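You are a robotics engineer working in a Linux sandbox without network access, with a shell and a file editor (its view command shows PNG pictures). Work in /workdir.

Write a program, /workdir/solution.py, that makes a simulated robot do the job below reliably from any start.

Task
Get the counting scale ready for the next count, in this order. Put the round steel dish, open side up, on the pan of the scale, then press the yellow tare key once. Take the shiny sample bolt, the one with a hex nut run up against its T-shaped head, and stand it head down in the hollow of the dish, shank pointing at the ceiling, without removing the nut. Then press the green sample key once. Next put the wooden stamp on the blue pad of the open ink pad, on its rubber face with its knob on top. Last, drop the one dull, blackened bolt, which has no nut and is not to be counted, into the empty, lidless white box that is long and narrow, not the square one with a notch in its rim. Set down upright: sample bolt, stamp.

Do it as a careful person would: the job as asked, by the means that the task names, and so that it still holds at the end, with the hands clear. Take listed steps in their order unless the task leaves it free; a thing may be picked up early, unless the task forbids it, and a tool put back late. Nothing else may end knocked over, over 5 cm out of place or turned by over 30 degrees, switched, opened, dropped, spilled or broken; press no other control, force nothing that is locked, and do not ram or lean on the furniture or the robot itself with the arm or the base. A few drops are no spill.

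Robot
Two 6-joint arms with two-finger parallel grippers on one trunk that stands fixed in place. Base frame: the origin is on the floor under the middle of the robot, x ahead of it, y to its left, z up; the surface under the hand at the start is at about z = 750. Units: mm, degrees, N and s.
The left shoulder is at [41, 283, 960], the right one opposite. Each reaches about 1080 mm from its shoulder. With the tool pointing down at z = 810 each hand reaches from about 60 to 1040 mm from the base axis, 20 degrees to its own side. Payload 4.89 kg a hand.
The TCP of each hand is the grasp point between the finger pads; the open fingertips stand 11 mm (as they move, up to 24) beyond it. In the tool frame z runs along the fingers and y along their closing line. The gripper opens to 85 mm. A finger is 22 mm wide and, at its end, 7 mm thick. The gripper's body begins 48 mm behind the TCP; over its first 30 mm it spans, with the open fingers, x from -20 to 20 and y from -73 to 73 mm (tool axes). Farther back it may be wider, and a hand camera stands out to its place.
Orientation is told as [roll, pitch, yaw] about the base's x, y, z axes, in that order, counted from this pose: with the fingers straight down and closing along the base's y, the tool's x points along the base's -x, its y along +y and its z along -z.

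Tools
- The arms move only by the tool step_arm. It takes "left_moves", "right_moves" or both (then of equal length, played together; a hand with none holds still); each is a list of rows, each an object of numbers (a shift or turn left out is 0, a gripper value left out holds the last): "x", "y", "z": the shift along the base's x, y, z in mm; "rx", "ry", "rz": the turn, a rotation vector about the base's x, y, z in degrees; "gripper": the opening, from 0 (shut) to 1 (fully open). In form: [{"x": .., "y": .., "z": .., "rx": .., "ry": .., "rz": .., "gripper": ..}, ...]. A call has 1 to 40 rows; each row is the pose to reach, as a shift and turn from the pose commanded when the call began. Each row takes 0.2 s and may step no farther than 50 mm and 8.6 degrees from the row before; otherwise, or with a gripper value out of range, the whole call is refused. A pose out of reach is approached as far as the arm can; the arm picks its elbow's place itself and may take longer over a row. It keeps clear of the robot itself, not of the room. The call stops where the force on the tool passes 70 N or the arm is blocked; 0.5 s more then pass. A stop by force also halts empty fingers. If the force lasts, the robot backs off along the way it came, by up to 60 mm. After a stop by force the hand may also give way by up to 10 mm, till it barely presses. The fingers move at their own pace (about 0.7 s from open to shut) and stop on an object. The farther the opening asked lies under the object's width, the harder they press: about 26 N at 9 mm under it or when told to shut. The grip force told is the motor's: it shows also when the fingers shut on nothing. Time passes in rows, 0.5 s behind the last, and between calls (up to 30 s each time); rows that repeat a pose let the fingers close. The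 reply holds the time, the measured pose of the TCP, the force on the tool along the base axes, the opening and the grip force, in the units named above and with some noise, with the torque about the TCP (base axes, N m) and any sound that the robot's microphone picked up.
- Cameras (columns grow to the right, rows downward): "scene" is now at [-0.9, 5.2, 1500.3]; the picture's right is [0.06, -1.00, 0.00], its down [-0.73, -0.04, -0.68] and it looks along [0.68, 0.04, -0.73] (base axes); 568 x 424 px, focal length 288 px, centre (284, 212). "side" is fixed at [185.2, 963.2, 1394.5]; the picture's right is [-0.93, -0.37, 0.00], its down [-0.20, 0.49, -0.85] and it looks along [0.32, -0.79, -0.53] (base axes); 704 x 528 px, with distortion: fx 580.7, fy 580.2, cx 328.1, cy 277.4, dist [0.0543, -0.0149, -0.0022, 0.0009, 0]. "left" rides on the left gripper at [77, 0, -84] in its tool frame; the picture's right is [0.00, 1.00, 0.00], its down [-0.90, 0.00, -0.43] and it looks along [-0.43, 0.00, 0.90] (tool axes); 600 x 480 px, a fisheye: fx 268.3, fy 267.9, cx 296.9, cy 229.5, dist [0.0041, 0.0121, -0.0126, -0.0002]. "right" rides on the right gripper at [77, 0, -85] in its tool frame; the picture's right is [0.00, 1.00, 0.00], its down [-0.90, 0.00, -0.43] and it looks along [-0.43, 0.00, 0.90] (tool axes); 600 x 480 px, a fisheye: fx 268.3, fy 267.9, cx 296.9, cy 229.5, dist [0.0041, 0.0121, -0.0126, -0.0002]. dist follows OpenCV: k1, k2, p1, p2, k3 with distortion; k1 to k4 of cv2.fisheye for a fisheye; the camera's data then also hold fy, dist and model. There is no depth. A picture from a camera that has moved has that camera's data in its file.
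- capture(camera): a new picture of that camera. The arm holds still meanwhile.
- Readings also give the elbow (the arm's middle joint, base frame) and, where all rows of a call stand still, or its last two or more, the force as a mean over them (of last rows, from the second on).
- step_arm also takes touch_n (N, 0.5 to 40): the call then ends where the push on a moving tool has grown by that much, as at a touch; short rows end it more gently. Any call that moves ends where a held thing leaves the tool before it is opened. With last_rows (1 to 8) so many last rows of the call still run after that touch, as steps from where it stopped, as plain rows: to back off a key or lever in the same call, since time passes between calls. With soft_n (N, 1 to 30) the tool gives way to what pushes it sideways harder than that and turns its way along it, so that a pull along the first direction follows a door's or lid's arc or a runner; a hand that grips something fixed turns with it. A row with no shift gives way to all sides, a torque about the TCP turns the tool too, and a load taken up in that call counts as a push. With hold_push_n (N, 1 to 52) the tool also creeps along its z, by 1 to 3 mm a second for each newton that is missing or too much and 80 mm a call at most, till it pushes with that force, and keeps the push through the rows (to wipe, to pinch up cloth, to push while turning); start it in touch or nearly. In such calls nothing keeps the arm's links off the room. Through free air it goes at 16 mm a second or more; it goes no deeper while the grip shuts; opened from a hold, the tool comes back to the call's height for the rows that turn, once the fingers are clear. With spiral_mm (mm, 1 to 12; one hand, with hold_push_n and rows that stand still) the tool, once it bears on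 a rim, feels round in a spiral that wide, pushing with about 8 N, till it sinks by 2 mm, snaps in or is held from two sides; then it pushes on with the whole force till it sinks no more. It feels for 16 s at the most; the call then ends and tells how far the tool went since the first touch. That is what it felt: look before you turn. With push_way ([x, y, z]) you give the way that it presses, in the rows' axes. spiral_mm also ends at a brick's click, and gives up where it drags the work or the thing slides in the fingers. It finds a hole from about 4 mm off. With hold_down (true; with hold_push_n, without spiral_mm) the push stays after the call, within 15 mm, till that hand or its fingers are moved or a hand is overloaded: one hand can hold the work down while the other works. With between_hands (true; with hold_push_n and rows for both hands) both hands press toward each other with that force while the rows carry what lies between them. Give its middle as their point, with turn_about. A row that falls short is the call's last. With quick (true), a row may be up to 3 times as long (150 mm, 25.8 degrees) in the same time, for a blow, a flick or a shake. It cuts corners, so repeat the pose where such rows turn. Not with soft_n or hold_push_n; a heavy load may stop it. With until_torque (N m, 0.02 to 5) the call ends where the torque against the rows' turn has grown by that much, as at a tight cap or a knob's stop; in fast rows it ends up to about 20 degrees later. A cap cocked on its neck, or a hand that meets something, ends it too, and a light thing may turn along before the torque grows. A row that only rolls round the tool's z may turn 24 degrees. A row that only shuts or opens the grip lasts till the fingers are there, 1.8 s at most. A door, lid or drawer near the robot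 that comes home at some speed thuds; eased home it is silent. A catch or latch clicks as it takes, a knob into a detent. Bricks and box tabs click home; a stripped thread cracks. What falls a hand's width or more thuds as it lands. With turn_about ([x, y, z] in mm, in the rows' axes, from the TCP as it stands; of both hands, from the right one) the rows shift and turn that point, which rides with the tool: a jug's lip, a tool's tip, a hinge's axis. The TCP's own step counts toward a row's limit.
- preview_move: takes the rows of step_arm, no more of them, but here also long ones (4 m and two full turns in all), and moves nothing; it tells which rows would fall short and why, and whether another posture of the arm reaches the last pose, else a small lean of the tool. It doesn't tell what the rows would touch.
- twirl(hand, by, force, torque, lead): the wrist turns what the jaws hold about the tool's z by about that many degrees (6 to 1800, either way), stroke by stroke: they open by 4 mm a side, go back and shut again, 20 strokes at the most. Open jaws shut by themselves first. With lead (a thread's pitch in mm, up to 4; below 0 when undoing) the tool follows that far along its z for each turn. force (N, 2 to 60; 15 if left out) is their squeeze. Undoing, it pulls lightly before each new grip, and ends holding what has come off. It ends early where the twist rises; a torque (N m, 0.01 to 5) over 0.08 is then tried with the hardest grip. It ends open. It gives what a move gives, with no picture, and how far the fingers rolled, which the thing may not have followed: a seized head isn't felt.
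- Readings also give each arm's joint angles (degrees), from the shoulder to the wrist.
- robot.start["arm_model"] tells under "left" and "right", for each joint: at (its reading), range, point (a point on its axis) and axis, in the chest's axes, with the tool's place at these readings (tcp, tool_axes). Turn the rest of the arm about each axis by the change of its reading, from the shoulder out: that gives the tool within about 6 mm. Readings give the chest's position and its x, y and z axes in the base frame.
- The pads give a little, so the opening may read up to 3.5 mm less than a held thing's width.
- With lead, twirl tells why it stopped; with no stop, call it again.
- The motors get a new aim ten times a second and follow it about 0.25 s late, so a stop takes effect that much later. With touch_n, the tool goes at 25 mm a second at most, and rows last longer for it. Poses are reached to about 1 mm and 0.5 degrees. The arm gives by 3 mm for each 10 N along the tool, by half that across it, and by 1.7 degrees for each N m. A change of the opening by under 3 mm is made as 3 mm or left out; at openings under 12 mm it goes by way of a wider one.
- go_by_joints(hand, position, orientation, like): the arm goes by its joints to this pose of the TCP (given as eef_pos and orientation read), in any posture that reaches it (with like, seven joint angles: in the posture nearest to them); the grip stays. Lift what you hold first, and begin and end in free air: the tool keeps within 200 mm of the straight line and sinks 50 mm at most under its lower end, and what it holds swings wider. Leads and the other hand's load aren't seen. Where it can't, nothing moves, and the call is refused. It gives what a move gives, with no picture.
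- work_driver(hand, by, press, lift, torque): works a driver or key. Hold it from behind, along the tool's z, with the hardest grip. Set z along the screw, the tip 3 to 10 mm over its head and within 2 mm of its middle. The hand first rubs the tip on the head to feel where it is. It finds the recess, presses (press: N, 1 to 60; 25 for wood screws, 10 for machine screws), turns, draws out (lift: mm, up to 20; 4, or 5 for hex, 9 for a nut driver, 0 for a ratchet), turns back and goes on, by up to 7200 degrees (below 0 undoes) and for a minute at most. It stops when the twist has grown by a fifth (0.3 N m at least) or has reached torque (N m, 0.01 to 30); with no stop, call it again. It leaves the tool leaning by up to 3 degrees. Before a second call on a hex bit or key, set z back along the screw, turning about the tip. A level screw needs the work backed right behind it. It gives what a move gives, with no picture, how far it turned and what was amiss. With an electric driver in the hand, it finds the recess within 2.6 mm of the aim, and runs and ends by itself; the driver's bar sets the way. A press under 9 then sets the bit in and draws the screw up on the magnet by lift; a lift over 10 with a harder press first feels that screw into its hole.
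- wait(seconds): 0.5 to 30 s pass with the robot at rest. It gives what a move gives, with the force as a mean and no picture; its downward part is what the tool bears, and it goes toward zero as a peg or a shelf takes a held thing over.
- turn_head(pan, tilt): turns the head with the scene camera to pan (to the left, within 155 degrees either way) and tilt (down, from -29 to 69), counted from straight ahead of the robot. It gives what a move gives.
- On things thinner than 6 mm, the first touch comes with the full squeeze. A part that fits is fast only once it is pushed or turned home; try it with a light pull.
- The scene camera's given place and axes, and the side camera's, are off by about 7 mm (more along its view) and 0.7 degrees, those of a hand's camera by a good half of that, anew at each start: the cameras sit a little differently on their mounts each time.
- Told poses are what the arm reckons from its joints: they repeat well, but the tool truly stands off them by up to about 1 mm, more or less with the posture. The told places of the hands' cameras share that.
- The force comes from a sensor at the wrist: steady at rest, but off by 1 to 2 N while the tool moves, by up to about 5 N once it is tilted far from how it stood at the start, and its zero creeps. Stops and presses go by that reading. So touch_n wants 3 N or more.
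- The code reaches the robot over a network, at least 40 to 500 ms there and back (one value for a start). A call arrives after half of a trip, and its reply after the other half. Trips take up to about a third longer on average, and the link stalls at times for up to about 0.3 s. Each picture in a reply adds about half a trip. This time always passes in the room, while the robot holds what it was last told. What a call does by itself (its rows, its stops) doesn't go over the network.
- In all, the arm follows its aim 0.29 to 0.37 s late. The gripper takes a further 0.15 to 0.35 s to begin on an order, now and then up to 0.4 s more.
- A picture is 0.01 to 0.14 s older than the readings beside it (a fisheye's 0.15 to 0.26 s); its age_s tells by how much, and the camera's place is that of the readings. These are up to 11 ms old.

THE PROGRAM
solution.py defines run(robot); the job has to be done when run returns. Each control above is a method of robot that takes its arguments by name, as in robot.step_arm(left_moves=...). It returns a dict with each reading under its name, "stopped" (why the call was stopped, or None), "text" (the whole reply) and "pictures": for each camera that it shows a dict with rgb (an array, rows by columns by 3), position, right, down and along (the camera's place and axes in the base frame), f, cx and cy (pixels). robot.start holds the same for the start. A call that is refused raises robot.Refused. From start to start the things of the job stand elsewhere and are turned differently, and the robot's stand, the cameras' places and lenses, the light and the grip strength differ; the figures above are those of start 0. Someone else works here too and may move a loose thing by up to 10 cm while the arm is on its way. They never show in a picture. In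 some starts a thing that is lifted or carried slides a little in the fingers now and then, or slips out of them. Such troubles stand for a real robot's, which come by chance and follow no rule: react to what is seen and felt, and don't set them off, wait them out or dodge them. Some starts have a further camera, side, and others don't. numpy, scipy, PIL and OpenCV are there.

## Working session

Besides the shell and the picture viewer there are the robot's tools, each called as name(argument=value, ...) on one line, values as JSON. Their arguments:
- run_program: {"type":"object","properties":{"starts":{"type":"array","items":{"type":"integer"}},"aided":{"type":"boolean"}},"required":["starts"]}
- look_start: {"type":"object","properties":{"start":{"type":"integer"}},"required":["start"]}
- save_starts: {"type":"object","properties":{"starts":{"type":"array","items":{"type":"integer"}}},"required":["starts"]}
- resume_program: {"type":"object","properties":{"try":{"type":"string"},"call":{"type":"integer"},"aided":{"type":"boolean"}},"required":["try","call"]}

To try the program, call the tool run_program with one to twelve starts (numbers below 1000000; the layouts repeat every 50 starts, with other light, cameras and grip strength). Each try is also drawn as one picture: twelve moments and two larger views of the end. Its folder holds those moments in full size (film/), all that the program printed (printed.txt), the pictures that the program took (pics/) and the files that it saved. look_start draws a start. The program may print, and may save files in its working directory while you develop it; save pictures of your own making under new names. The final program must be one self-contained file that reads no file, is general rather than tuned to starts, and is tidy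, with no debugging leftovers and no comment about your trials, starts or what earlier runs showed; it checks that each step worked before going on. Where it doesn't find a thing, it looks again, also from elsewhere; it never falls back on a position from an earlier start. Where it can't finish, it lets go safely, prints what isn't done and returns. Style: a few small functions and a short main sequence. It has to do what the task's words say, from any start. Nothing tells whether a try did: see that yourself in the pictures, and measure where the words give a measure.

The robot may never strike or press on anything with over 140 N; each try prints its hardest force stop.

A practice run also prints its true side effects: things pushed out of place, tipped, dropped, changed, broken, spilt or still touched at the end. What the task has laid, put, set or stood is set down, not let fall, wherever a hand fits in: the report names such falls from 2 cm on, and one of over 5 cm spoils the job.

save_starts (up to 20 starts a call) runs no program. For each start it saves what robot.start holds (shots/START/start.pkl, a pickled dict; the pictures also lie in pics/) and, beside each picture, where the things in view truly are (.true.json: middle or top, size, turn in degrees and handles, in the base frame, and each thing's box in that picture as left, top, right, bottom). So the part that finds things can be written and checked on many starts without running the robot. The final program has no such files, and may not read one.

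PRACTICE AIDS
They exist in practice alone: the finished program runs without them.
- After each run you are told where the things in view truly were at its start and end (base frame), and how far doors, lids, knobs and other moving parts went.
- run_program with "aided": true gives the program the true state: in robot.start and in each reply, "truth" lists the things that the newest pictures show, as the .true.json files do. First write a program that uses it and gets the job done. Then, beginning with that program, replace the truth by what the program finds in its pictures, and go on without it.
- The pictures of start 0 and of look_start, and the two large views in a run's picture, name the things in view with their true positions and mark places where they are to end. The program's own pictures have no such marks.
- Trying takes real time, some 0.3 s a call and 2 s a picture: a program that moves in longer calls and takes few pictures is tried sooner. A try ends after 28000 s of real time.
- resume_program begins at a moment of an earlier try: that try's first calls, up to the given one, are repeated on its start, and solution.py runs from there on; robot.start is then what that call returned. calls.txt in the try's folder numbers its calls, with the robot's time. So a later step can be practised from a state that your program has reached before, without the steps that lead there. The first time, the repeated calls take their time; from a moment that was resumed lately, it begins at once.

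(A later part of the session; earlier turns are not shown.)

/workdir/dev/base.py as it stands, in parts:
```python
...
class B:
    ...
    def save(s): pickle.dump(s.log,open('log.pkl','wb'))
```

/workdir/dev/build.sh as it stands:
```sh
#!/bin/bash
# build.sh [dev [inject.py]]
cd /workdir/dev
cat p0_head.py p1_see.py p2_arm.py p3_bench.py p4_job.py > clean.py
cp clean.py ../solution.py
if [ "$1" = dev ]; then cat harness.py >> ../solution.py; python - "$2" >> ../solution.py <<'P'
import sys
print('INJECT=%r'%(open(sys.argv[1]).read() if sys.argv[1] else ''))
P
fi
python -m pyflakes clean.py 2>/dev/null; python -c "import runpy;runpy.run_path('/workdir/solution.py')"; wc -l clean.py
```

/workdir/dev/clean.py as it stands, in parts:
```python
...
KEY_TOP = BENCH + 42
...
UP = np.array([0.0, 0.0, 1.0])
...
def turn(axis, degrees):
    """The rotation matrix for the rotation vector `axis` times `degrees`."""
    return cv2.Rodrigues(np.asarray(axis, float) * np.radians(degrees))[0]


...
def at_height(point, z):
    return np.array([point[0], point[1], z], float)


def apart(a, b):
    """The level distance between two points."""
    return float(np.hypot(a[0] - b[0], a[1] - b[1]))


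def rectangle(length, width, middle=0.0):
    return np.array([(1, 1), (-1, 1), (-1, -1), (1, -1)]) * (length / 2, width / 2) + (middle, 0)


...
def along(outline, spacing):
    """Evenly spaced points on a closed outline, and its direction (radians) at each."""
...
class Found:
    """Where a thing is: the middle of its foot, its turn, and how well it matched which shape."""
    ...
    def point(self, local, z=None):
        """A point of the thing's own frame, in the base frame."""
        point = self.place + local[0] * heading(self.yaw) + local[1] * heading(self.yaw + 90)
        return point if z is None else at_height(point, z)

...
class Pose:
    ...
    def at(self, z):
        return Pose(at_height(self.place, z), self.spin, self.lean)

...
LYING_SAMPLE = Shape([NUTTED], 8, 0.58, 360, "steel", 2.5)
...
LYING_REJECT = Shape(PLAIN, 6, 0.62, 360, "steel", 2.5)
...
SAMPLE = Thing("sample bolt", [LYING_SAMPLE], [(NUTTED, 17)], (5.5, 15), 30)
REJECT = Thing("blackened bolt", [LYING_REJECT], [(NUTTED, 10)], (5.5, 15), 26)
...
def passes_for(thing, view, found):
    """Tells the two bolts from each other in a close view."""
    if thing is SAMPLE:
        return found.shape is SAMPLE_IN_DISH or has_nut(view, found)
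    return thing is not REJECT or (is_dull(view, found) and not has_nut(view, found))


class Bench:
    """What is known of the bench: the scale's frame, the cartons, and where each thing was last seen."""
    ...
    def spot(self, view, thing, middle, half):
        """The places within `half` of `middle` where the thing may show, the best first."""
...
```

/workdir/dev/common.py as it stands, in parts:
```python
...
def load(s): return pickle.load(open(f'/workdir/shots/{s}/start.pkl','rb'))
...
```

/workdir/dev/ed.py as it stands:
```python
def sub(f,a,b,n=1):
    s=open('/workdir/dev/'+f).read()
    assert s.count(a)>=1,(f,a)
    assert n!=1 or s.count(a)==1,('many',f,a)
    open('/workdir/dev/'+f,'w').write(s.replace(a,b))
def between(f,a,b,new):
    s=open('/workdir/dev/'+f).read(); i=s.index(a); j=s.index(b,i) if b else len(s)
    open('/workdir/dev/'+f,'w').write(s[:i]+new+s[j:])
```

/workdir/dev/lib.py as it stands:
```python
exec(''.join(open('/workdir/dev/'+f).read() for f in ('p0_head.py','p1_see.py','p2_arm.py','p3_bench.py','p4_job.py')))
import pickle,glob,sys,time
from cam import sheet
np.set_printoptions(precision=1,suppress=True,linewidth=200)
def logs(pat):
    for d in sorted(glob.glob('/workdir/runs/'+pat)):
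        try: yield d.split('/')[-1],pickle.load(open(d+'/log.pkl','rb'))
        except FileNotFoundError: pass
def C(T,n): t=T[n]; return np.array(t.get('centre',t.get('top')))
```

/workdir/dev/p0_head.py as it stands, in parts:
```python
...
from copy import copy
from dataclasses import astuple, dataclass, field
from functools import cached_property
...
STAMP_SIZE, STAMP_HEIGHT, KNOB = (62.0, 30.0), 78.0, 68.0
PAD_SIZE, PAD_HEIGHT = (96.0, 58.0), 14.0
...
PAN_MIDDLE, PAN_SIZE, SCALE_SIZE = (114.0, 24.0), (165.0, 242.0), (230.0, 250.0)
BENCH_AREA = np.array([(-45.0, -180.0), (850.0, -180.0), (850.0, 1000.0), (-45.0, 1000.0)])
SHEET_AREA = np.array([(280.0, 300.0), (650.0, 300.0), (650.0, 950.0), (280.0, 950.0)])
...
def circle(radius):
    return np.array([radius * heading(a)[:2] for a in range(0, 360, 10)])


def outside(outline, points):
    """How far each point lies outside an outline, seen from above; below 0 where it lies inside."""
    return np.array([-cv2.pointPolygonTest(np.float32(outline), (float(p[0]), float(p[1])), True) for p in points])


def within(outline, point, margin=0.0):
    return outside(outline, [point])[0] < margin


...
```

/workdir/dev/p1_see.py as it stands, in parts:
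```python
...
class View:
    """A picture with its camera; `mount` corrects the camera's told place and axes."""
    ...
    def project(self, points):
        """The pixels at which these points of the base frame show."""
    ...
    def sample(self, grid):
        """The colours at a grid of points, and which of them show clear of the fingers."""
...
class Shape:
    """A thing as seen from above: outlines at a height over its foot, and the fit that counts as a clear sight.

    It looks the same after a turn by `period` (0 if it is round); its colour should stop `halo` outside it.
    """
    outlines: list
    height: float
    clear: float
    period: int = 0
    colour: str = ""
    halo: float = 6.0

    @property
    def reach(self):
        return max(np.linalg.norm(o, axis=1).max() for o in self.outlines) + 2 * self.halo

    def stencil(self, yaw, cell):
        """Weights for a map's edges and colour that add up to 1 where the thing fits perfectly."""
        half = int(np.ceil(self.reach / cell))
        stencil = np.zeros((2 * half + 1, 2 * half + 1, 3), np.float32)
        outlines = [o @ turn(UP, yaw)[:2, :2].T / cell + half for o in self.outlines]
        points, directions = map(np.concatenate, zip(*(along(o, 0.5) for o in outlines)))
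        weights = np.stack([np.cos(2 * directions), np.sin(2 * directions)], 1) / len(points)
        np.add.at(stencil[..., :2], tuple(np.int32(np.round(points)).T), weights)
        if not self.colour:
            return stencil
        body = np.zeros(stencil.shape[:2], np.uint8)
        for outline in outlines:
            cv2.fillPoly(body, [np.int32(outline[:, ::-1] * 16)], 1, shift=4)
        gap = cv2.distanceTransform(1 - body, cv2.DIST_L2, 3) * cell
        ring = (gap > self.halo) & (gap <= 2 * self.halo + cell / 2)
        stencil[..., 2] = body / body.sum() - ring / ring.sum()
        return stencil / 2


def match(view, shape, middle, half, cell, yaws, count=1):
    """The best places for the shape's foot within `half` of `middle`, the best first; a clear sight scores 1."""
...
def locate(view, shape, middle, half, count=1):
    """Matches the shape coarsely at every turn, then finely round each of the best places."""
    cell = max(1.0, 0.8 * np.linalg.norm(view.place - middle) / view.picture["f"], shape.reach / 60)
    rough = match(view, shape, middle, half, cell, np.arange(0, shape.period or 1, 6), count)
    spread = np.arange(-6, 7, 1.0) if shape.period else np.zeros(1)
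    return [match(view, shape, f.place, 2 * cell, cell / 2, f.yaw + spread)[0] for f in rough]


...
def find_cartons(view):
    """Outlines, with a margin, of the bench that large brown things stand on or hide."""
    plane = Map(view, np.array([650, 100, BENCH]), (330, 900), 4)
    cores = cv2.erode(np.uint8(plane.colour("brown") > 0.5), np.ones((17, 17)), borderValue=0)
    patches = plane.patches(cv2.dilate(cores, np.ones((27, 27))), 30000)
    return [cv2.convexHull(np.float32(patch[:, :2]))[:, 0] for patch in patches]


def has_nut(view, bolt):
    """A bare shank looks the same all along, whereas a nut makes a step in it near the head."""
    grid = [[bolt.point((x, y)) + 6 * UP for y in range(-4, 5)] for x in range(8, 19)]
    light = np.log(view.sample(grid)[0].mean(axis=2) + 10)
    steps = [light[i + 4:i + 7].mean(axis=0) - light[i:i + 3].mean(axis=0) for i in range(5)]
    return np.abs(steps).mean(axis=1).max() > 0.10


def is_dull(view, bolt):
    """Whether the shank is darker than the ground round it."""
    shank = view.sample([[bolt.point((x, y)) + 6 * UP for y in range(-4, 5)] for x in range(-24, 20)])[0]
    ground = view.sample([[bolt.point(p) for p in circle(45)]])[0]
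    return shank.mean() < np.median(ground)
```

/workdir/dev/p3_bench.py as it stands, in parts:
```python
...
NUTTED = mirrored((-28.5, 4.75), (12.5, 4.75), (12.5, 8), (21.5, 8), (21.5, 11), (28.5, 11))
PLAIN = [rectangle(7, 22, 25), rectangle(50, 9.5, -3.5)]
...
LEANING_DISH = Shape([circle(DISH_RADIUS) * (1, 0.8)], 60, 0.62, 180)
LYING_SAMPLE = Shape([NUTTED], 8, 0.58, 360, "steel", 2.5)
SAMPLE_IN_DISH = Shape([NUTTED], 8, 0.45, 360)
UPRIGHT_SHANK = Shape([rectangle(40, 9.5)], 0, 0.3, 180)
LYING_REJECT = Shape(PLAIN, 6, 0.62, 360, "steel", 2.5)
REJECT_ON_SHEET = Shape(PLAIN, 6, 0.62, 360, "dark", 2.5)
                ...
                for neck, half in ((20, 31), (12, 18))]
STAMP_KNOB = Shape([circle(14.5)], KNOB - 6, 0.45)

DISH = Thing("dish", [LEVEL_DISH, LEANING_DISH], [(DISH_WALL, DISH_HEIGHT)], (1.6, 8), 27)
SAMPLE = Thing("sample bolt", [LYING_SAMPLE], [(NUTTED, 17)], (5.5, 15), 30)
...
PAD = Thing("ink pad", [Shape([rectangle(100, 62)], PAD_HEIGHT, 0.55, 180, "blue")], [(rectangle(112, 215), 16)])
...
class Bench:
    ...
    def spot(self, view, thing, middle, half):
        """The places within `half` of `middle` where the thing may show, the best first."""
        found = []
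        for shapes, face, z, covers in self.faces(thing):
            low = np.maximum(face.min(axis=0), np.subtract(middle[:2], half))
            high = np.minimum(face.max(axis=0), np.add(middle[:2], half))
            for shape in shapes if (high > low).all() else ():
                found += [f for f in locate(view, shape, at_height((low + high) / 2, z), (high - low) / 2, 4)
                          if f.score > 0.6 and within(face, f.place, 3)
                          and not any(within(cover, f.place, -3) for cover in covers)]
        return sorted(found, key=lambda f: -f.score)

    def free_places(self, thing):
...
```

```bash
cd /workdir/dev && cat > t2.py <<'E'
from lib import *
from PIL import Image
ims=[]
for r,rng in (('026_start206',range(34,47)),('026_start207',range(34,54))):
    run,log=next(logs(r)); print(r); first=True
    for i in rng:
        nm,p,m,T=log[i]; c=C(T,'blackened t-bolt')
        b=Bench(); b.scale=Found(at_height(C(T,'tare key'),KEY_TOP),0); v=View(p,m)
        if 'lookouts' in nm:
            f=locate(v,LYING_REJECT,at_height(c,750),10)[0]; print(' ',i,'sweep',v.place,'true %.2f'%f.score); continue
        fs=b.spot(v,REJECT,v.place,50)
        print(' ',i,v.place,[(round(apart(f.place,c)),round(f.score,2),int(is_dull(v,f)),int(has_nut(v,f))) for f in fs[:3]])
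        if fs and apart(fs[0].place,c)<6 and first:
            first=False; u=np.int32(v.project(c[None])[0]); ims.append(cv2.resize(p['rgb'][max(0,u[1]-70):max(0,u[1]-70)+140,u[0]-70:u[0]+70],None,fx=4,fy=4,interpolation=cv2.INTER_CUBIC))
Image.fromarray(np.hstack(ims)).save('m0.png')
E
python t2.py
```

```text
026_start206
  34 sweep [ 425.    56.4 1141.8] true 0.97
  35 [ 272.3 -181.1  997. ] []
  36 sweep [ 424.9  377.5 1141.1] true 0.77
  37 [383.1 367.4 997.6] [(223, 0.9, 0, 0), (175, 0.89, 1, 0), (176, 0.75, 1, 1)]
  38 [335.1 371.2 997.6] [(220, 0.8, 1, 0), (217, 0.76, 0, 0), (236, 0.71, 0, 1)]
  39 [287.4 378.4 997.3] [(278, 0.72, 0, 0), (232, 0.72, 0, 1), (267, 0.68, 1, 1)]
  40 sweep [ 425.6 -143.4 1141.1] true 0.91
  41 [283.4 -96.  997.7] [(530, 0.8, 0, 1)]
  42 sweep [ 515.2   56.8 1141.4] true 0.90
  43 [ 553.1 -181.3  997.1] []
  44 sweep [ 514.6  377.4 1141.9] true 0.89
  45 [359.9 342.5 997.7] [(174, 0.78, 1, 0), (207, 0.72, 0, 0), (230, 0.72, 1, 0)]
  46 [540.1 420.2 997.8] [(2, 1.09, 1, 0)]
026_start207
  34 sweep [ 433.5   55.7 1131.8] true 0.89
  35 [561.5 277.3 987.6] [(2, 0.96, 1, 0)]
  36 [291.1 -66.1 987.6] [(425, 0.78, 0, 0), (450, 0.62, 0, 0)]
  37 sweep [ 433.3  374.8 1131.7] true 0.94
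  38 [562.2 271.4 987.9] [(2, 1.0, 1, 0)]
  39 [396.8 480.  988.1] [(263, 0.85, 1, 0), (207, 0.83, 0, 0), (246, 0.82, 1, 1)]
  40 [426.  431.8 986.8] [(260, 0.84, 1, 1), (200, 0.82, 0, 0), (194, 0.76, 1, 0)]
  41 sweep [ 434.9 -143.7 1131.6] true 0.76
  42 [294.5 -98.9 988.4] [(426, 0.92, 0, 1), (426, 0.73, 0, 0), (484, 0.65, 1, 0)]
  43 [277.  -74.9 988.2] [(430, 0.86, 0, 1), (426, 0.67, 0, 0)]
  44 sweep [ 523.3   56.8 1131.3] true 0.79
  45 [590.2 276.8 988.1] [(2, 0.96, 1, 0), (94, 0.64, 0, 0)]
  46 [734.9 158.2 987.9] []
  47 sweep [ 523.5  375.6 1131. ] true 0.97
  48 [544.2 297.8 988.2] [(3, 0.98, 1, 0)]
  49 [380.9 507.9 987.4] [(258, 0.81, 1, 1), (264, 0.8, 1, 1), (229, 0.71, 1, 0)]
  50 [434.5 412.2 988.6] [(217, 1.01, 0, 0), (195, 0.77, 1, 0), (173, 0.68, 1, 0)]
  51 sweep [ 522.7 -142.  1131.1] true 0.00
  52 [ 504.2 -113.9  987.5] [(415, 0.62, 0, 0), (368, 0.61, 1, 0)]
  53 [ 503.1 -145.9  987.5] [(477, 0.61, 1, 0)]
```

View /workdir/dev/m0.png

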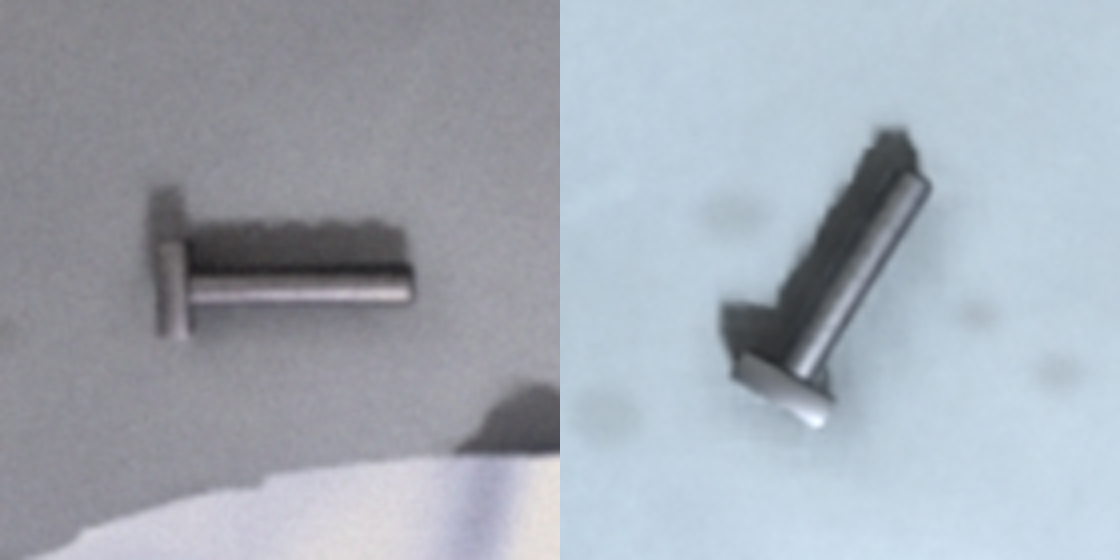

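```bash
cd /workdir/dev && cp p?_*.py bak/ && python - <<'E'
from ed import *
sub('p1_see.py','''    It looks the same after a turn by `period` (0 if it is round); its colour should stop `halo` outside it.
''','''    It looks the same after a turn by `period` (0 if it is round), its colour should stop `halo` outside it,
    and edges along the outlines in `blanks` speak against it.
''')
sub('p1_see.py','''    halo: float = 6.0

''','''    halo: float = 6.0
    blanks: tuple = ()

''')
sub('p1_see.py','for o in self.outlines) + 2 * self.halo','for o in (*self.outlines, *self.blanks)) + 2 * self.halo')
between('p1_see.py','        outlines = [o @ turn(UP, yaw)','        if not self.colour:','''        outlines, blanks = ([o @ turn(UP, yaw)[:2, :2].T / cell + half for o in some]
                            for some in (self.outlines, self.blanks))
        for some, total in ((outlines, 1), (blanks, BLANK)):
            if some:
                points, directions = map(np.concatenate, zip(*(along(o, 0.5) for o in some)))
                weights = np.stack([np.cos(2 * directions), np.sin(2 * directions)], 1) * total / len(points)
                np.add.at(stencil[..., :2], tuple(np.int32(np.round(points)).T), weights)
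''')
E
cat > t6.py <<'E'
from lib import *
import lib
NAMES={SAMPLE:'sample bolt',REJECT:'blackened t-bolt'}
part=int(sys.argv[1])
cases=[]
for k,(run,log) in enumerate(list(logs('026*'))+list(logs('025*')) if part==0 else list(logs('018*'))+list(logs('017*'))):
    for nm,p,m,T in log:
        th=SAMPLE if 'stand_sample' in nm else REJECT if 'drop_reject' in nm else None
        if th and nm.startswith('look_down') and View(p,m).place[0]<800 and NAMES[th] in T: cases.append((run,th,'lookouts' in nm,p,m,T))
out=[]
for name,blank,w in (('none',(),0),('a',(rectangle(20,9.5,-44),),-.4),('b',(rectangle(20,9.5,-44),),-.7)):
    lib.BLANK=w
    for s in (LYING_SAMPLE,LYING_REJECT): s.blanks=blank
    for run,th,sweep,p,m,T in cases:
        b=Bench(); b.scale=Found(at_height(C(T,'tare key'),KEY_TOP),0); v=View(p,m); c=C(T,NAMES[th])
        fs=b.spot(v,th,v.place,(190,240) if sweep else 45)
        if not sweep: fs=[f for f in fs if passes_for(th,v,f)]
        tr=[f.score for f in fs if apart(f.place,c)<10]; 
        fa=[f.score for f in fs if min(apart(f.place,C(T,n)) for n in NAMES.values() if n in T)>25]
        out.append((name,th.name,sweep,run,max(tr,default=0),max(fa,default=0),apart(v.place,c)))
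pickle.dump(out,open(f'bl{part}.pkl','wb'))
E
export OMP_NUM_THREADS=1 OPENBLAS_NUM_THREADS=1; (timeout 570 python t6.py 0 & timeout 570 python t6.py 1; wait); ls bl*.pkl
```

```text
bl0.pkl
bl1.pkl
```

```bash
cd /workdir/dev && cat > t8.py <<'E'
import pickle,glob,numpy as np
out=sum((pickle.load(open(f,'rb')) for f in glob.glob('bl?.pkl')),[])
for th in ('sample bolt','blackened bolt'):
  for sw in (True,False):
    for n in dict.fromkeys(o[0] for o in out):
        o=[x for x in out if x[:3]==(n,th,sw)]
        tr=sorted(round(x[4],2) for x in o if x[6]<(170 if sw else 45)); fa=sorted(round(x[5],2) for x in o)
        print(th,'sweep' if sw else 'close',n,len(tr),'true',tr[:7],'med',np.median(tr),'false',fa[-6:])
E
python t8.py
```

```text
sample bolt sweep none 32 true [0.97, 0.98, 0.98, 0.99, 1.01, 1.01, 1.04] med 1.145 false [1.02, 1.02, 1.04, 1.07, 1.07, 1.09]
sample bolt sweep a 32 true [0.95, 0.96, 0.97, 0.98, 0.98, 1.01, 1.04] med 1.145 false [1.07, 1.09, 1.09, 1.09, 1.1, 1.12]
sample bolt sweep b 32 true [0.93, 0.95, 0.95, 0.98, 0.98, 1.0, 1.02] med 1.14 false [1.12, 1.13, 1.13, 1.13, 1.16, 1.18]
sample bolt close none 32 true [1.02, 1.03, 1.09, 1.09, 1.09, 1.1, 1.12] med 1.2149999999999999 false [0, 0, 0, 0, 0.75, 0.83]
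sample bolt close a 32 true [1.03, 1.05, 1.08, 1.09, 1.1, 1.11, 1.13] med 1.21 false [0, 0, 0, 0, 0, 0]
sample bolt close b 32 true [1.02, 1.05, 1.07, 1.09, 1.1, 1.1, 1.12] med 1.2 false [0, 0, 0, 0, 0, 0]
blackened bolt sweep none 25 true [0, 0.87, 0.87, 0.88, 0.89, 0.91, 0.96] med 1.04 false [0.94, 0.95, 0.95, 0.96, 0.97, 1.01]
blackened bolt sweep a 25 true [0, 0.88, 0.89, 0.89, 0.91, 0.93, 0.98] med 1.04 false [0.96, 0.97, 0.97, 0.99, 0.99, 1.06]
blackened bolt sweep b 25 true [0, 0.89, 0.89, 0.91, 0.91, 0.95, 0.97] med 1.05 false [0.99, 0.99, 1.0, 1.01, 1.06, 1.08]
blackened bolt close none 33 true [0.96, 0.96, 0.98, 1.0, 1.09, 1.09, 1.09] med 1.17 false [0.87, 0.88, 0.89, 0.89, 0.9, 0.91]
blackened bolt close a 33 true [0, 0.97, 0.98, 1.02, 1.07, 1.1, 1.11] med 1.16 false [0.83, 0.83, 0.83, 0.86, 0.88, 0.88]
blackened bolt close b 33 true [0, 0.98, 0.99, 1.04, 1.07, 1.11, 1.11] med 1.18 false [0.85, 0.87, 0.88, 0.88, 0.88, 0.88]
```

```bash
cd /workdir/dev && cp bak/p1_see.py . && cat > t6.py <<'E'
from lib import *
from PIL import Image
NAMES={SAMPLE:'sample bolt',REJECT:'blackened t-bolt'}
rows=[]; ims=[]
for pat in ('026*','025*'):
  for run,log in logs(pat):
    for nm,p,m,T in log:
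        th=SAMPLE if 'stand_sample' in nm else REJECT if 'drop_reject' in nm else None
        if th and nm.startswith('look_down') and View(p,m).place[0]<800 and NAMES[th] in T:
            sweep='lookouts' in nm
            b=Bench(); b.scale=Found(at_height(C(T,'tare key'),KEY_TOP),0); v=View(p,m); t=T['ink pad top']
            for f in b.spot(v,th,v.place,(190,240) if sweep else 45):
                if f.score>.72 and min(apart(f.place,C(T,n)) for n in NAMES.values() if n in T)>25:
                    rows.append((th.name,sweep,round(f.score,2),((f.place-t['top'])@turn(UP,t['yaw']))[:2],f.place-b.scale.place))
        if 'find' in nm and 'stamp_is_on_pad' in nm and len(ims)<6 and nm.startswith('look_down/find') and run not in [i[0] for i in ims]:
            t=T['ink pad top']; f=Found(at_height(t['top'],764),t['yaw']); v=View(p,m)
            if apart(v.place,f.place)<30: ims.append((run,np.uint8(np.clip(v.sample([[f.point((x/2,y/2)) for y in range(-260,260)] for x in range(-140,140)])[0],0,255))))
on=[r for r in rows if abs(r[3][0])<62 and -42<r[3][1]<114]; off=[r for r in rows if not(abs(r[3][0])<62 and -42<r[3][1]<114)]
print(len(on),len(off))
for r in sorted(off,key=lambda r:-r[2])[:22]: print(*r)
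Image.fromarray(np.vstack([np.hstack([i[1] for i in ims[k:k+3]]) for k in (0,3)])).save('m0.png')
E
python t6.py
```

```text
118 27
sample bolt True 0.98 [212.2 319.7] [204.7 361.4 -42. ]
sample bolt True 0.95 [151.2 -31.3] [ 17.  458.5 -42. ]
blackened bolt False 0.95 [506.4 233. ] [-13.8 146.1 -42. ]
blackened bolt False 0.92 [-389.3  329.9] [-10.8 150.6 -42. ]
sample bolt True 0.92 [-88.7  89.1] [-35.1 499.5 -42. ]
sample bolt True 0.91 [-192.3 -244.9] [-34.  466.7 -42. ]
blackened bolt False 0.86 [-391.5  333.1] [-12.5 147.1 -42. ]
sample bolt True 0.84 [ 420.8 -170.1] [-31.8 159.2 -42. ]
blackened bolt True 0.81 [-385.4  332.7] [-15.2 152.7 -42. ]
sample bolt False 0.81 [-195.1 -244.3] [-36.8 467.3 -42. ]
blackened bolt False 0.8 [ 213.6 -371.8] [-13.3 152.  -42. ]
blackened bolt True 0.8 [-355.7  335.8] [-32.3 177.1 -42. ]
sample bolt True 0.79 [ -1.3 638.9] [-43.6 176.6 -42. ]
blackened bolt True 0.78 [ 209.6 -372.6] [-17.1 153.6 -42. ]
blackened bolt False 0.78 [-361.6  341. ] [-33.9 169.4 -42. ]
sample bolt True 0.76 [-18.6 -78.9] [-35.5 525.1 -42. ]
blackened bolt False 0.76 [-195.2 -244.4] [-36.9 467.2 -42. ]
blackened bolt True 0.75 [-91.2  92.6] [-36.2 496.9 -42. ]
sample bolt False 0.75 [-195.4 -291.3] [-36.3 420.3 -42. ]
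blackened bolt True 0.75 [-192.4 -236.8] [-34.3 474.8 -42. ]
blackened bolt True 0.74 [-370.7  345.1] [-33.  159.5 -42. ]
blackened bolt True 0.74 [-87.7  88.6] [-36.1 502.1 -42. ]
```

View /workdir/dev/m0.png

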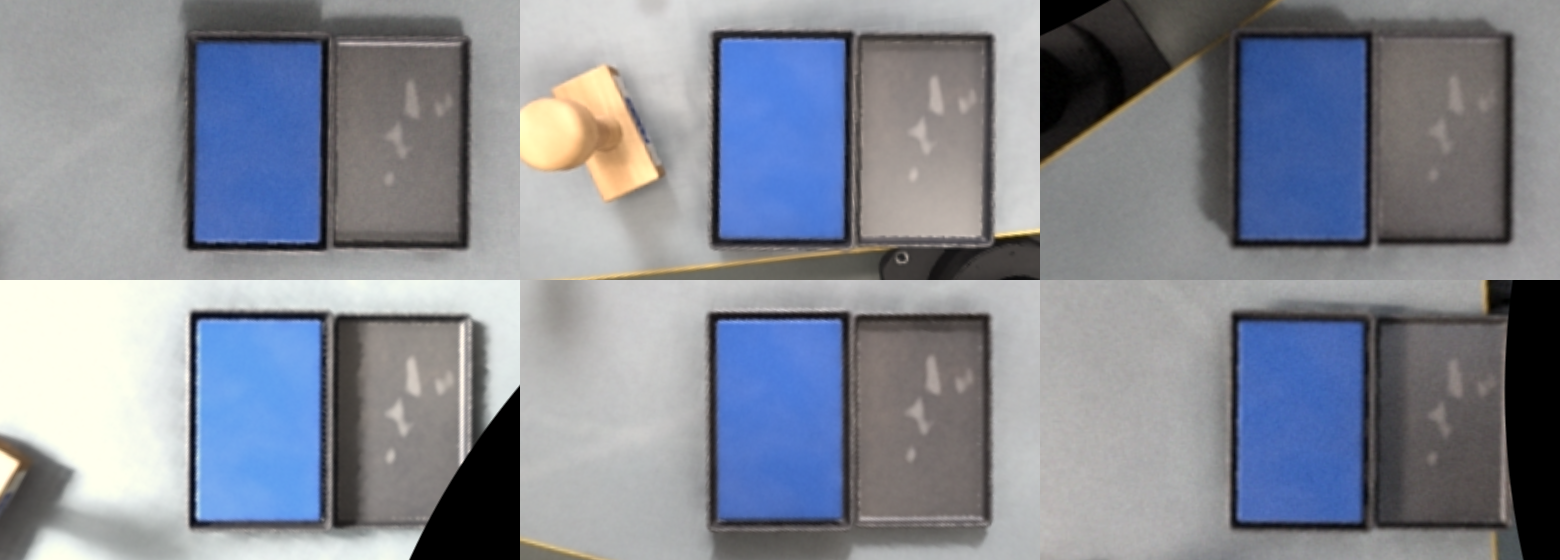

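```bash
cd /workdir/dev && python - <<'E'
from ed import *
sub('p0_head.py','BENCH_AREA = np.array([(-45.0, -180.0), (850.0, -180.0), (850.0, 1000.0), (-45.0, 1000.0)])','BENCH_AREA = np.array([(-25.0, -180.0), (850.0, -180.0), (850.0, 1000.0), (-25.0, 1000.0)])')
sub('p3_bench.py','''STAMP_KNOB = Shape([circle(14.5)], KNOB - 6, 0.45)
''','''STAMP_KNOB = Shape([circle(14.5)], KNOB - 6, 0.45)
OPEN_TIN = Shape([rectangle(106, 140)], PAD_HEIGHT, 0.5, 180)
''')
sub('p3_bench.py','''within(cover, f.place, -3) for cover in covers)]
        return sorted(found, key=lambda f: -f.score)
''','''within(cover, f.place, 5) for cover in covers)]
        if thing in (SAMPLE, REJECT) and PAD in self.seen:
            tin = self.tin_outline(view)
            found = [replace(f, score=0.75 * f.score) if within(tin, f.place, 8) else f for f in found]
        return sorted(found, key=lambda f: -f.score)

    def tin_outline(self, view):
        """The ink pad's tin with its open lid, whose rims look much like bolts."""
        pad = self.seen[PAD]
        sides = (match(view, OPEN_TIN, pad.point((0, y)), 10, 2.0, [pad.yaw])[0] for y in (36, -36))
        return max(sides, key=lambda found: found.score).points(OPEN_TIN.outlines[0])
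''')
sub('p0_head.py','from dataclasses import astuple, dataclass, field','from dataclasses import astuple, dataclass, field, replace')
E
cat > t6.py <<'E'
from lib import *
NAMES={SAMPLE:'sample bolt',REJECT:'blackened t-bolt'}
part=int(sys.argv[1]); out=[]
for pat in (('026*','025*'),('018*','017*'))[part]:
  for run,log in logs(pat):
    cart=find_cartons(View(log[0][1]))
    print(run,min(outside(o,[C(log[0][3],'sample bolt')])[0] for o in cart).round(),end='; ')
    for nm,p,m,T in log:
        th=SAMPLE if 'stand_sample' in nm else REJECT if 'drop_reject' in nm else None
        if not(th and nm.startswith('look_down') and View(p,m).place[0]<800 and NAMES[th] in T): continue
        sweep='lookouts' in nm
        b=Bench(); b.scale=Found(at_height(C(T,'tare key'),KEY_TOP),0); v=View(p,m); c=C(T,NAMES[th]); t=T['ink pad top']; b.seen[PAD]=Found(at_height(t['top'],750),t['yaw']+180); b.cartons=cart
        fs=b.spot(v,th,v.place,(190,240) if sweep else 45)
        if not sweep: fs=[f for f in fs if passes_for(th,v,f)]
        tr=[f.score for f in fs if apart(f.place,c)<10]
        fa=[f.score for f in fs if min(apart(f.place,C(T,n)) for n in NAMES.values() if n in T)>25]
        out.append(('tin',th.name,sweep,run,max(tr,default=0),max(fa,default=0),apart(v.place,c)))
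pickle.dump(out,open(f'bl{part}.pkl','wb'))
E
export OMP_NUM_THREADS=1 OPENBLAS_NUM_THREADS=1; (timeout 570 python t6.py 0 & timeout 570 python t6.py 1; wait); echo; python t8.py; python - <<'E'
import pickle,glob
for o in sum((pickle.load(open(f,'rb')) for f in glob.glob('/workdir/dev/bl?.pkl')),[]):
    if o[4]==0 and o[6]<(170 if o[2] else 45): print(o)
E
```

```text
018_start124 180.0; 018_start155 163.0; 018_start156 181.0; 018_start164 166.0; 018_start165 156.0; 018_start166 155.0; 018_start167 159.0; 018_start168 175.0; 018_start169 182.0; 018_start170 159.0; 026_start204 169.0; 026_start205 187.0; 026_start206 169.0; 026_start207 157.0; 026_start208 158.0; 026_start209 160.0; 026_start210 159.0; 026_start211 160.0; 026_start212 150.0; 026_start213 168.0; 026_start214 162.0; 026_start215 154.0; 025_start184 148.0; 025_start185 158.0; 025_start186 180.0; 025_start187 156.0; 025_start188 146.0; 025_start189 162.0; 025_start200 153.0; 025_start201 160.0; 025_start202 159.0; 025_start203 162.0; 
sample bolt sweep tin 32 true [0.97, 0.98, 0.98, 0.99, 1.01, 1.01, 1.03] med 1.15 false [0.78, 0.8, 0.8, 0.81, 0.95, 0.97]
sample bolt close tin 32 true [1.02, 1.03, 1.09, 1.09, 1.09, 1.1, 1.12] med 1.2149999999999999 false [0, 0, 0, 0, 0, 0.62]
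blackened bolt sweep tin 25 true [0, 0.87, 0.87, 0.88, 0.89, 0.91, 0.96] med 1.04 false [0.71, 0.72, 0.72, 0.72, 0.73, 0.75]
blackened bolt close tin 33 true [0.96, 0.96, 0.98, 1.0, 1.09, 1.09, 1.09] med 1.17 false [0.66, 0.67, 0.67, 0.67, 0.68, 0.69]
('tin', 'blackened bolt', True, '026_start206', 0, 0.6935144662857056, 138.9418213241906)
```

```bash
cd /workdir/dev && python - <<'E'
from ed import *
sub('p3_bench.py','LYING_SAMPLE = Shape([NUTTED], 8, 0.58,','LYING_SAMPLE = Shape([NUTTED], 8, 0.55,')
sub('p3_bench.py','LYING_REJECT = Shape(PLAIN, 6, 0.62,','LYING_REJECT = Shape(PLAIN, 6, 0.57,')
sub('p3_bench.py','(high - low) / 2, 4)','(high - low) / 2, 6)')
E
./build.sh dev
```

```text
1077 clean.py
```

run_program(starts=[216,217,218,219,220,221,222,223,224,225,226,227], aided=true)

```text
start 216: the program ran to its end; ended at 410 s after 280 calls; force stops 0; side effects: none; picture: runs/027_start216/film.png
truly, at the start (base frame, mm): steel parts dish middle [380.0, 107.0, 771.0], turned -179.0 degrees; scale pan top [435.0, -250.0, 812.0], turned -90.0 degrees; tare key middle [321.0, -274.0, 789.0], slid to -0.0 (shut 0.0, open 2.0); sample bolt middle [520.0, 2.0, 757.0], turned 90.0 degrees; dish top [380.0, 107.0, 764.0], turned -179.0 degrees; sample key middle [321.0, -300.0, 789.0], slid to -0.0 (shut 0.0, open 2.0); rubber stamp middle [389.0, 520.0, 789.0], turned 52.0 degrees; ink pad top [379.0, 283.0, 764.0], turned 99.0 degrees; blackened t-bolt middle [538.0, 126.0, 755.0], turned -119.0 degrees; oblong lidless box middle [987.0, 226.0, 800.0], turned -139.0 degrees; shipping carton near flap middle [742.0, -190.0, 1113.0], turned to -0.0 degrees (shut 0.0, open 150.0); scale pan middle [435.0, -250.0, 808.0], turned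 -90.0 degrees; shipping carton right flap middle [858.0, -324.0, 1119.0], turned to -0.0 degrees (shut 0.0, open 150.0); counting scale middle [405.0, -250.0, 777.0], turned -90.0 degrees; free end of the plastic sheet middle [754.0, 289.0, 752.0], its own corners [[609.0, 662.0, 750.0], [707.0, 83.0, 751.0], [981.0, 34.0, 750.0], [748.0, 642.0, 751.0]], 100% lying open; t-bolt middle [773.0, 328.0, 755.0], turned 70.0 degrees
truly, at the end (base frame, mm): steel parts dish middle [433.0, -250.0, 833.0], turned -180.0 degrees; scale pan top [435.0, -250.0, 812.0], turned -90.0 degrees; tare key middle [321.0, -274.0, 789.0], slid to -0.0 (shut 0.0, open 2.0); sample bolt middle [435.0, -250.0, 854.0], turned -90.0 degrees; dish top [433.0, -250.0, 826.0], turned -180.0 degrees; sample key middle [321.0, -300.0, 789.0], slid to -0.0 (shut 0.0, open 2.0); rubber stamp middle [378.0, 282.0, 803.0], turned -82.0 degrees; ink pad top [379.0, 283.0, 764.0], turned 99.0 degrees; blackened t-bolt middle [986.0, 224.0, 758.0], turned 177.0 degrees; oblong lidless box middle [987.0, 226.0, 800.0], turned -139.0 degrees; part-filled box left dust flap middle [426.0, -789.0, 865.0], turned to 120.0 degrees (shut 0.0, open 120.0); reject bin middle [410.0, -640.0, 812.0], turned -90.0 degrees; bore gauge middle [350.0, -450.0, 778.0], turned -90.0 degrees; part-filled box lid middle [573.0, -863.0, 948.0], turned to 112.0 degrees (shut 0.0, open 112.0); power key middle [321.0, -353.0, 789.0], slid to -0.0 (shut 0.0, open 2.0); hex nut middle [435.0, -250.0, 837.0], turned -90.0 degrees
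truly, parts that move: tare key slides from 0 (shut) to 2 (open) mm: -0 at the start, -0 to 2 on the way, -0 at the end; sample key slides from 0 (shut) to 2 (open) mm: -0 at the start, -0 to 1.3 on the way, -0 at the end; shipping carton near flap turns from 0 (shut) to 150 (open) degrees: -0 at the start, -0 to -0 on the way, -0 at the end; shipping carton right flap turns from 0 (shut) to 150 (open) degrees: -0 at the start, -0 to -0 on the way, -0 at the end; part-filled box left dust flap turns from 0 (shut) to 120 (open) degrees: 120 at the start, 120 to 120 on the way, 120 at the end; part-filled box lid turns from 0 (shut) to 112 (open) degrees: 112 at the start, 112 to 112 on the way, 112 at the end; power key slides from 0 (shut) to 2 (open) mm: -0 at the start, -0 to -0 on the way, -0 at the end; clear key slides from 0 (shut) to 2 (open) mm: -0 at the start, -0 to -0 on the way, -0 at the end
All steps are done.

start 217: the program ran to its end; ended at 455 s after 280 calls; force stops 0; side effects: none; picture: runs/027_start217/film.png
truly, at the start (base frame, mm): steel parts dish middle [359.0, -14.0, 771.0], turned -24.0 degrees; scale pan top [435.0, -250.0, 812.0], turned -90.0 degrees; tare key middle [321.0, -274.0, 789.0], slid to -0.0 (shut 0.0, open 2.0); sample bolt middle [520.0, 2.0, 757.0], turned 90.0 degrees; dish top [359.0, -14.0, 764.0], turned -24.0 degrees; sample key middle [321.0, -300.0, 789.0], slid to -0.0 (shut 0.0, open 2.0); rubber stamp middle [472.0, 303.0, 789.0], turned 92.0 degrees; ink pad top [321.0, 253.0, 764.0], turned -121.0 degrees; blackened t-bolt middle [502.0, 219.0, 755.0], turned 54.0 degrees; oblong lidless box middle [987.0, 226.0, 800.0], turned -139.0 degrees; shipping carton near flap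 middle [742.0, -190.0, 1113.0], turned to -0.0 degrees (shut 0.0, open 150.0); scale pan middle [435.0, -250.0, 808.0], turned -90.0 degrees; shipping carton right flap middle [858.0, -324.0, 1119.0], turned to -0.0 degrees (shut 0.0, open 150.0); free end of the plastic sheet middle [754.0, 289.0, 752.0], its own corners [[609.0, 662.0, 750.0], [707.0, 83.0, 751.0], [981.0, 34.0, 750.0], [748.0, 642.0, 751.0]], 100% lying open; t-bolt middle [773.0, 328.0, 755.0], turned 70.0 degrees; counting scale middle [405.0, -250.0, 777.0], turned -90.0 degrees
truly, at the end (base frame, mm): steel parts dish middle [431.0, -250.0, 833.0], turned -25.0 degrees; scale pan top [435.0, -250.0, 812.0], turned -90.0 degrees; tare key middle [321.0, -274.0, 789.0], slid to -0.0 (shut 0.0, open 2.0); sample bolt middle [431.0, -250.0, 854.0], turned -89.0 degrees; dish top [431.0, -250.0, 826.0], turned -25.0 degrees; sample key middle [321.0, -300.0, 789.0], slid to -0.0 (shut 0.0, open 2.0); rubber stamp middle [313.0, 252.0, 803.0], turned -116.0 degrees; ink pad top [321.0, 253.0, 764.0], turned -121.0 degrees; blackened t-bolt middle [1002.0, 221.0, 758.0], turned -4.0 degrees; oblong lidless box middle [987.0, 226.0, 800.0], turned -139.0 degrees; part-filled box left dust flap middle [426.0, -789.0, 865.0], turned to 120.0 degrees (shut 0.0, open 120.0); reject bin middle [410.0, -640.0, 812.0], turned -90.0 degrees; bore gauge middle [350.0, -450.0, 778.0], turned -90.0 degrees; part-filled box lid middle [573.0, -863.0, 948.0], turned to 112.0 degrees (shut 0.0, open 112.0); power key middle [321.0, -353.0, 789.0], slid to -0.0 (shut 0.0, open 2.0); hex nut middle [431.0, -250.0, 837.0], turned -89.0 degrees
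truly, parts that move: tare key slides from 0 (shut) to 2 (open) mm: -0 at the start, -0 to 2 on the way, -0 at the end; sample key slides from 0 (shut) to 2 (open) mm: -0 at the start, -0 to 1.5 on the way, -0 at the end; shipping carton near flap turns from 0 (shut) to 150 (open) degrees: -0 at the start, -0 to -0 on the way, -0 at the end; shipping carton right flap turns from 0 (shut) to 150 (open) degrees: -0 at the start, -0 to -0 on the way, -0 at the end; oblong lidless box dust flap turns from 0 (shut) to 124 (open) degrees: 124 at the start, 124 to 124 on the way, 124 at the end; part-filled box left dust flap turns from 0 (shut) to 120 (open) degrees: 120 at the start, 120 to 120 on the way, 120 at the end; part-filled box lid turns from 0 (shut) to 112 (open) degrees: 112 at the start, 112 to 112 on the way, 112 at the end; power key slides from 0 (shut) to 2 (open) mm: -0 at the start, -0 to -0 on the way, -0 at the end
All steps are done.

start 218: the program ran to its end; ended at 424 s after 280 calls; force stops 0; side effects: none; picture: runs/027_start218/film.png
truly, at the start (base frame, mm): steel parts dish middle [370.0, -5.0, 771.0], turned 96.0 degrees; scale pan top [435.0, -250.0, 812.0], turned -90.0 degrees; tare key middle [321.0, -274.0, 789.0], slid to -0.0 (shut 0.0, open 2.0); sample bolt middle [520.0, 2.0, 757.0], turned 90.0 degrees; dish top [370.0, -5.0, 764.0], turned 96.0 degrees; sample key middle [321.0, -300.0, 789.0], slid to -0.0 (shut 0.0, open 2.0); rubber stamp middle [464.0, 134.0, 789.0], turned 173.0 degrees; ink pad top [396.0, 456.0, 764.0], turned -103.0 degrees; blackened t-bolt middle [412.0, 227.0, 755.0], turned 138.0 degrees; oblong lidless box middle [987.0, 226.0, 800.0], turned -139.0 degrees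; shipping carton near flap middle [742.0, -190.0, 1113.0], turned to -0.0 degrees (shut 0.0, open 150.0); shipping carton right flap middle [858.0, -324.0, 1119.0], turned to -0.0 degrees (shut 0.0, open 150.0); shipping carton left flap middle [915.0, -149.0, 1119.0], turned to -0.0 degrees (shut 0.0, open 150.0); scale pan middle [435.0, -250.0, 808.0], turned -90.0 degrees; shipping carton middle [886.0, -237.0, 933.0], turned -108.0 degrees; counting scale middle [405.0, -250.0, 777.0], turned -90.0 degrees
truly, at the end (base frame, mm): steel parts dish middle [437.0, -250.0, 833.0], turned 98.0 degrees; scale pan top [435.0, -250.0, 812.0], turned -90.0 degrees; tare key middle [321.0, -274.0, 789.0], slid to -0.0 (shut 0.0, open 2.0); sample bolt middle [439.0, -250.0, 854.0], turned -89.0 degrees; dish top [437.0, -250.0, 826.0], turned 98.0 degrees; sample key middle [321.0, -300.0, 789.0], slid to -0.0 (shut 0.0, open 2.0); rubber stamp middle [395.0, 452.0, 803.0], turned -103.0 degrees; ink pad top [396.0, 456.0, 764.0], turned -103.0 degrees; blackened t-bolt middle [988.0, 223.0, 758.0], turned 178.0 degrees; oblong lidless box middle [987.0, 226.0, 800.0], turned -139.0 degrees; part-filled box left dust flap middle [426.0, -789.0, 865.0], turned to 120.0 degrees (shut 0.0, open 120.0); reject bin middle [410.0, -640.0, 812.0], turned -90.0 degrees; bore gauge middle [350.0, -450.0, 778.0], turned -90.0 degrees; part-filled box lid middle [573.0, -863.0, 948.0], turned to 112.0 degrees (shut 0.0, open 112.0); ink pad middle [431.0, 448.0, 758.0], turned -103.0 degrees; power key middle [321.0, -353.0, 789.0], slid to -0.0 (shut 0.0, open 2.0)
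truly, parts that move: tare key slides from 0 (shut) to 2 (open) mm: -0 at the start, -0 to 2 on the way, -0 at the end; sample key slides from 0 (shut) to 2 (open) mm: -0 at the start, -0 to 2 on the way, -0 at the end; shipping carton near flap turns from 0 (shut) to 150 (open) degrees: -0 at the start, -0 to -0 on the way, -0 at the end; shipping carton right flap turns from 0 (shut) to 150 (open) degrees: -0 at the start, -0 to -0 on the way, -0 at the end; shipping carton left flap turns from 0 (shut) to 150 (open) degrees: -0 at the start, -0 to -0 on the way, -0 at the end; clear key slides from 0 (shut) to 2 (open) mm: -0 at the start, -0 to -0 on the way, -0 at the end; power key slides from 0 (shut) to 2 (open) mm: -0 at the start, -0 to -0 on the way, -0 at the end; part-filled box left dust flap turns from 0 (shut) to 120 (open) degrees: 120 at the start, 120 to 120 on the way, 120 at the end
All steps are done.

start 219: the program ran to its end; ended at 499 s after 280 calls; force stops 0; side effects: none; picture: runs/027_start219/film.png
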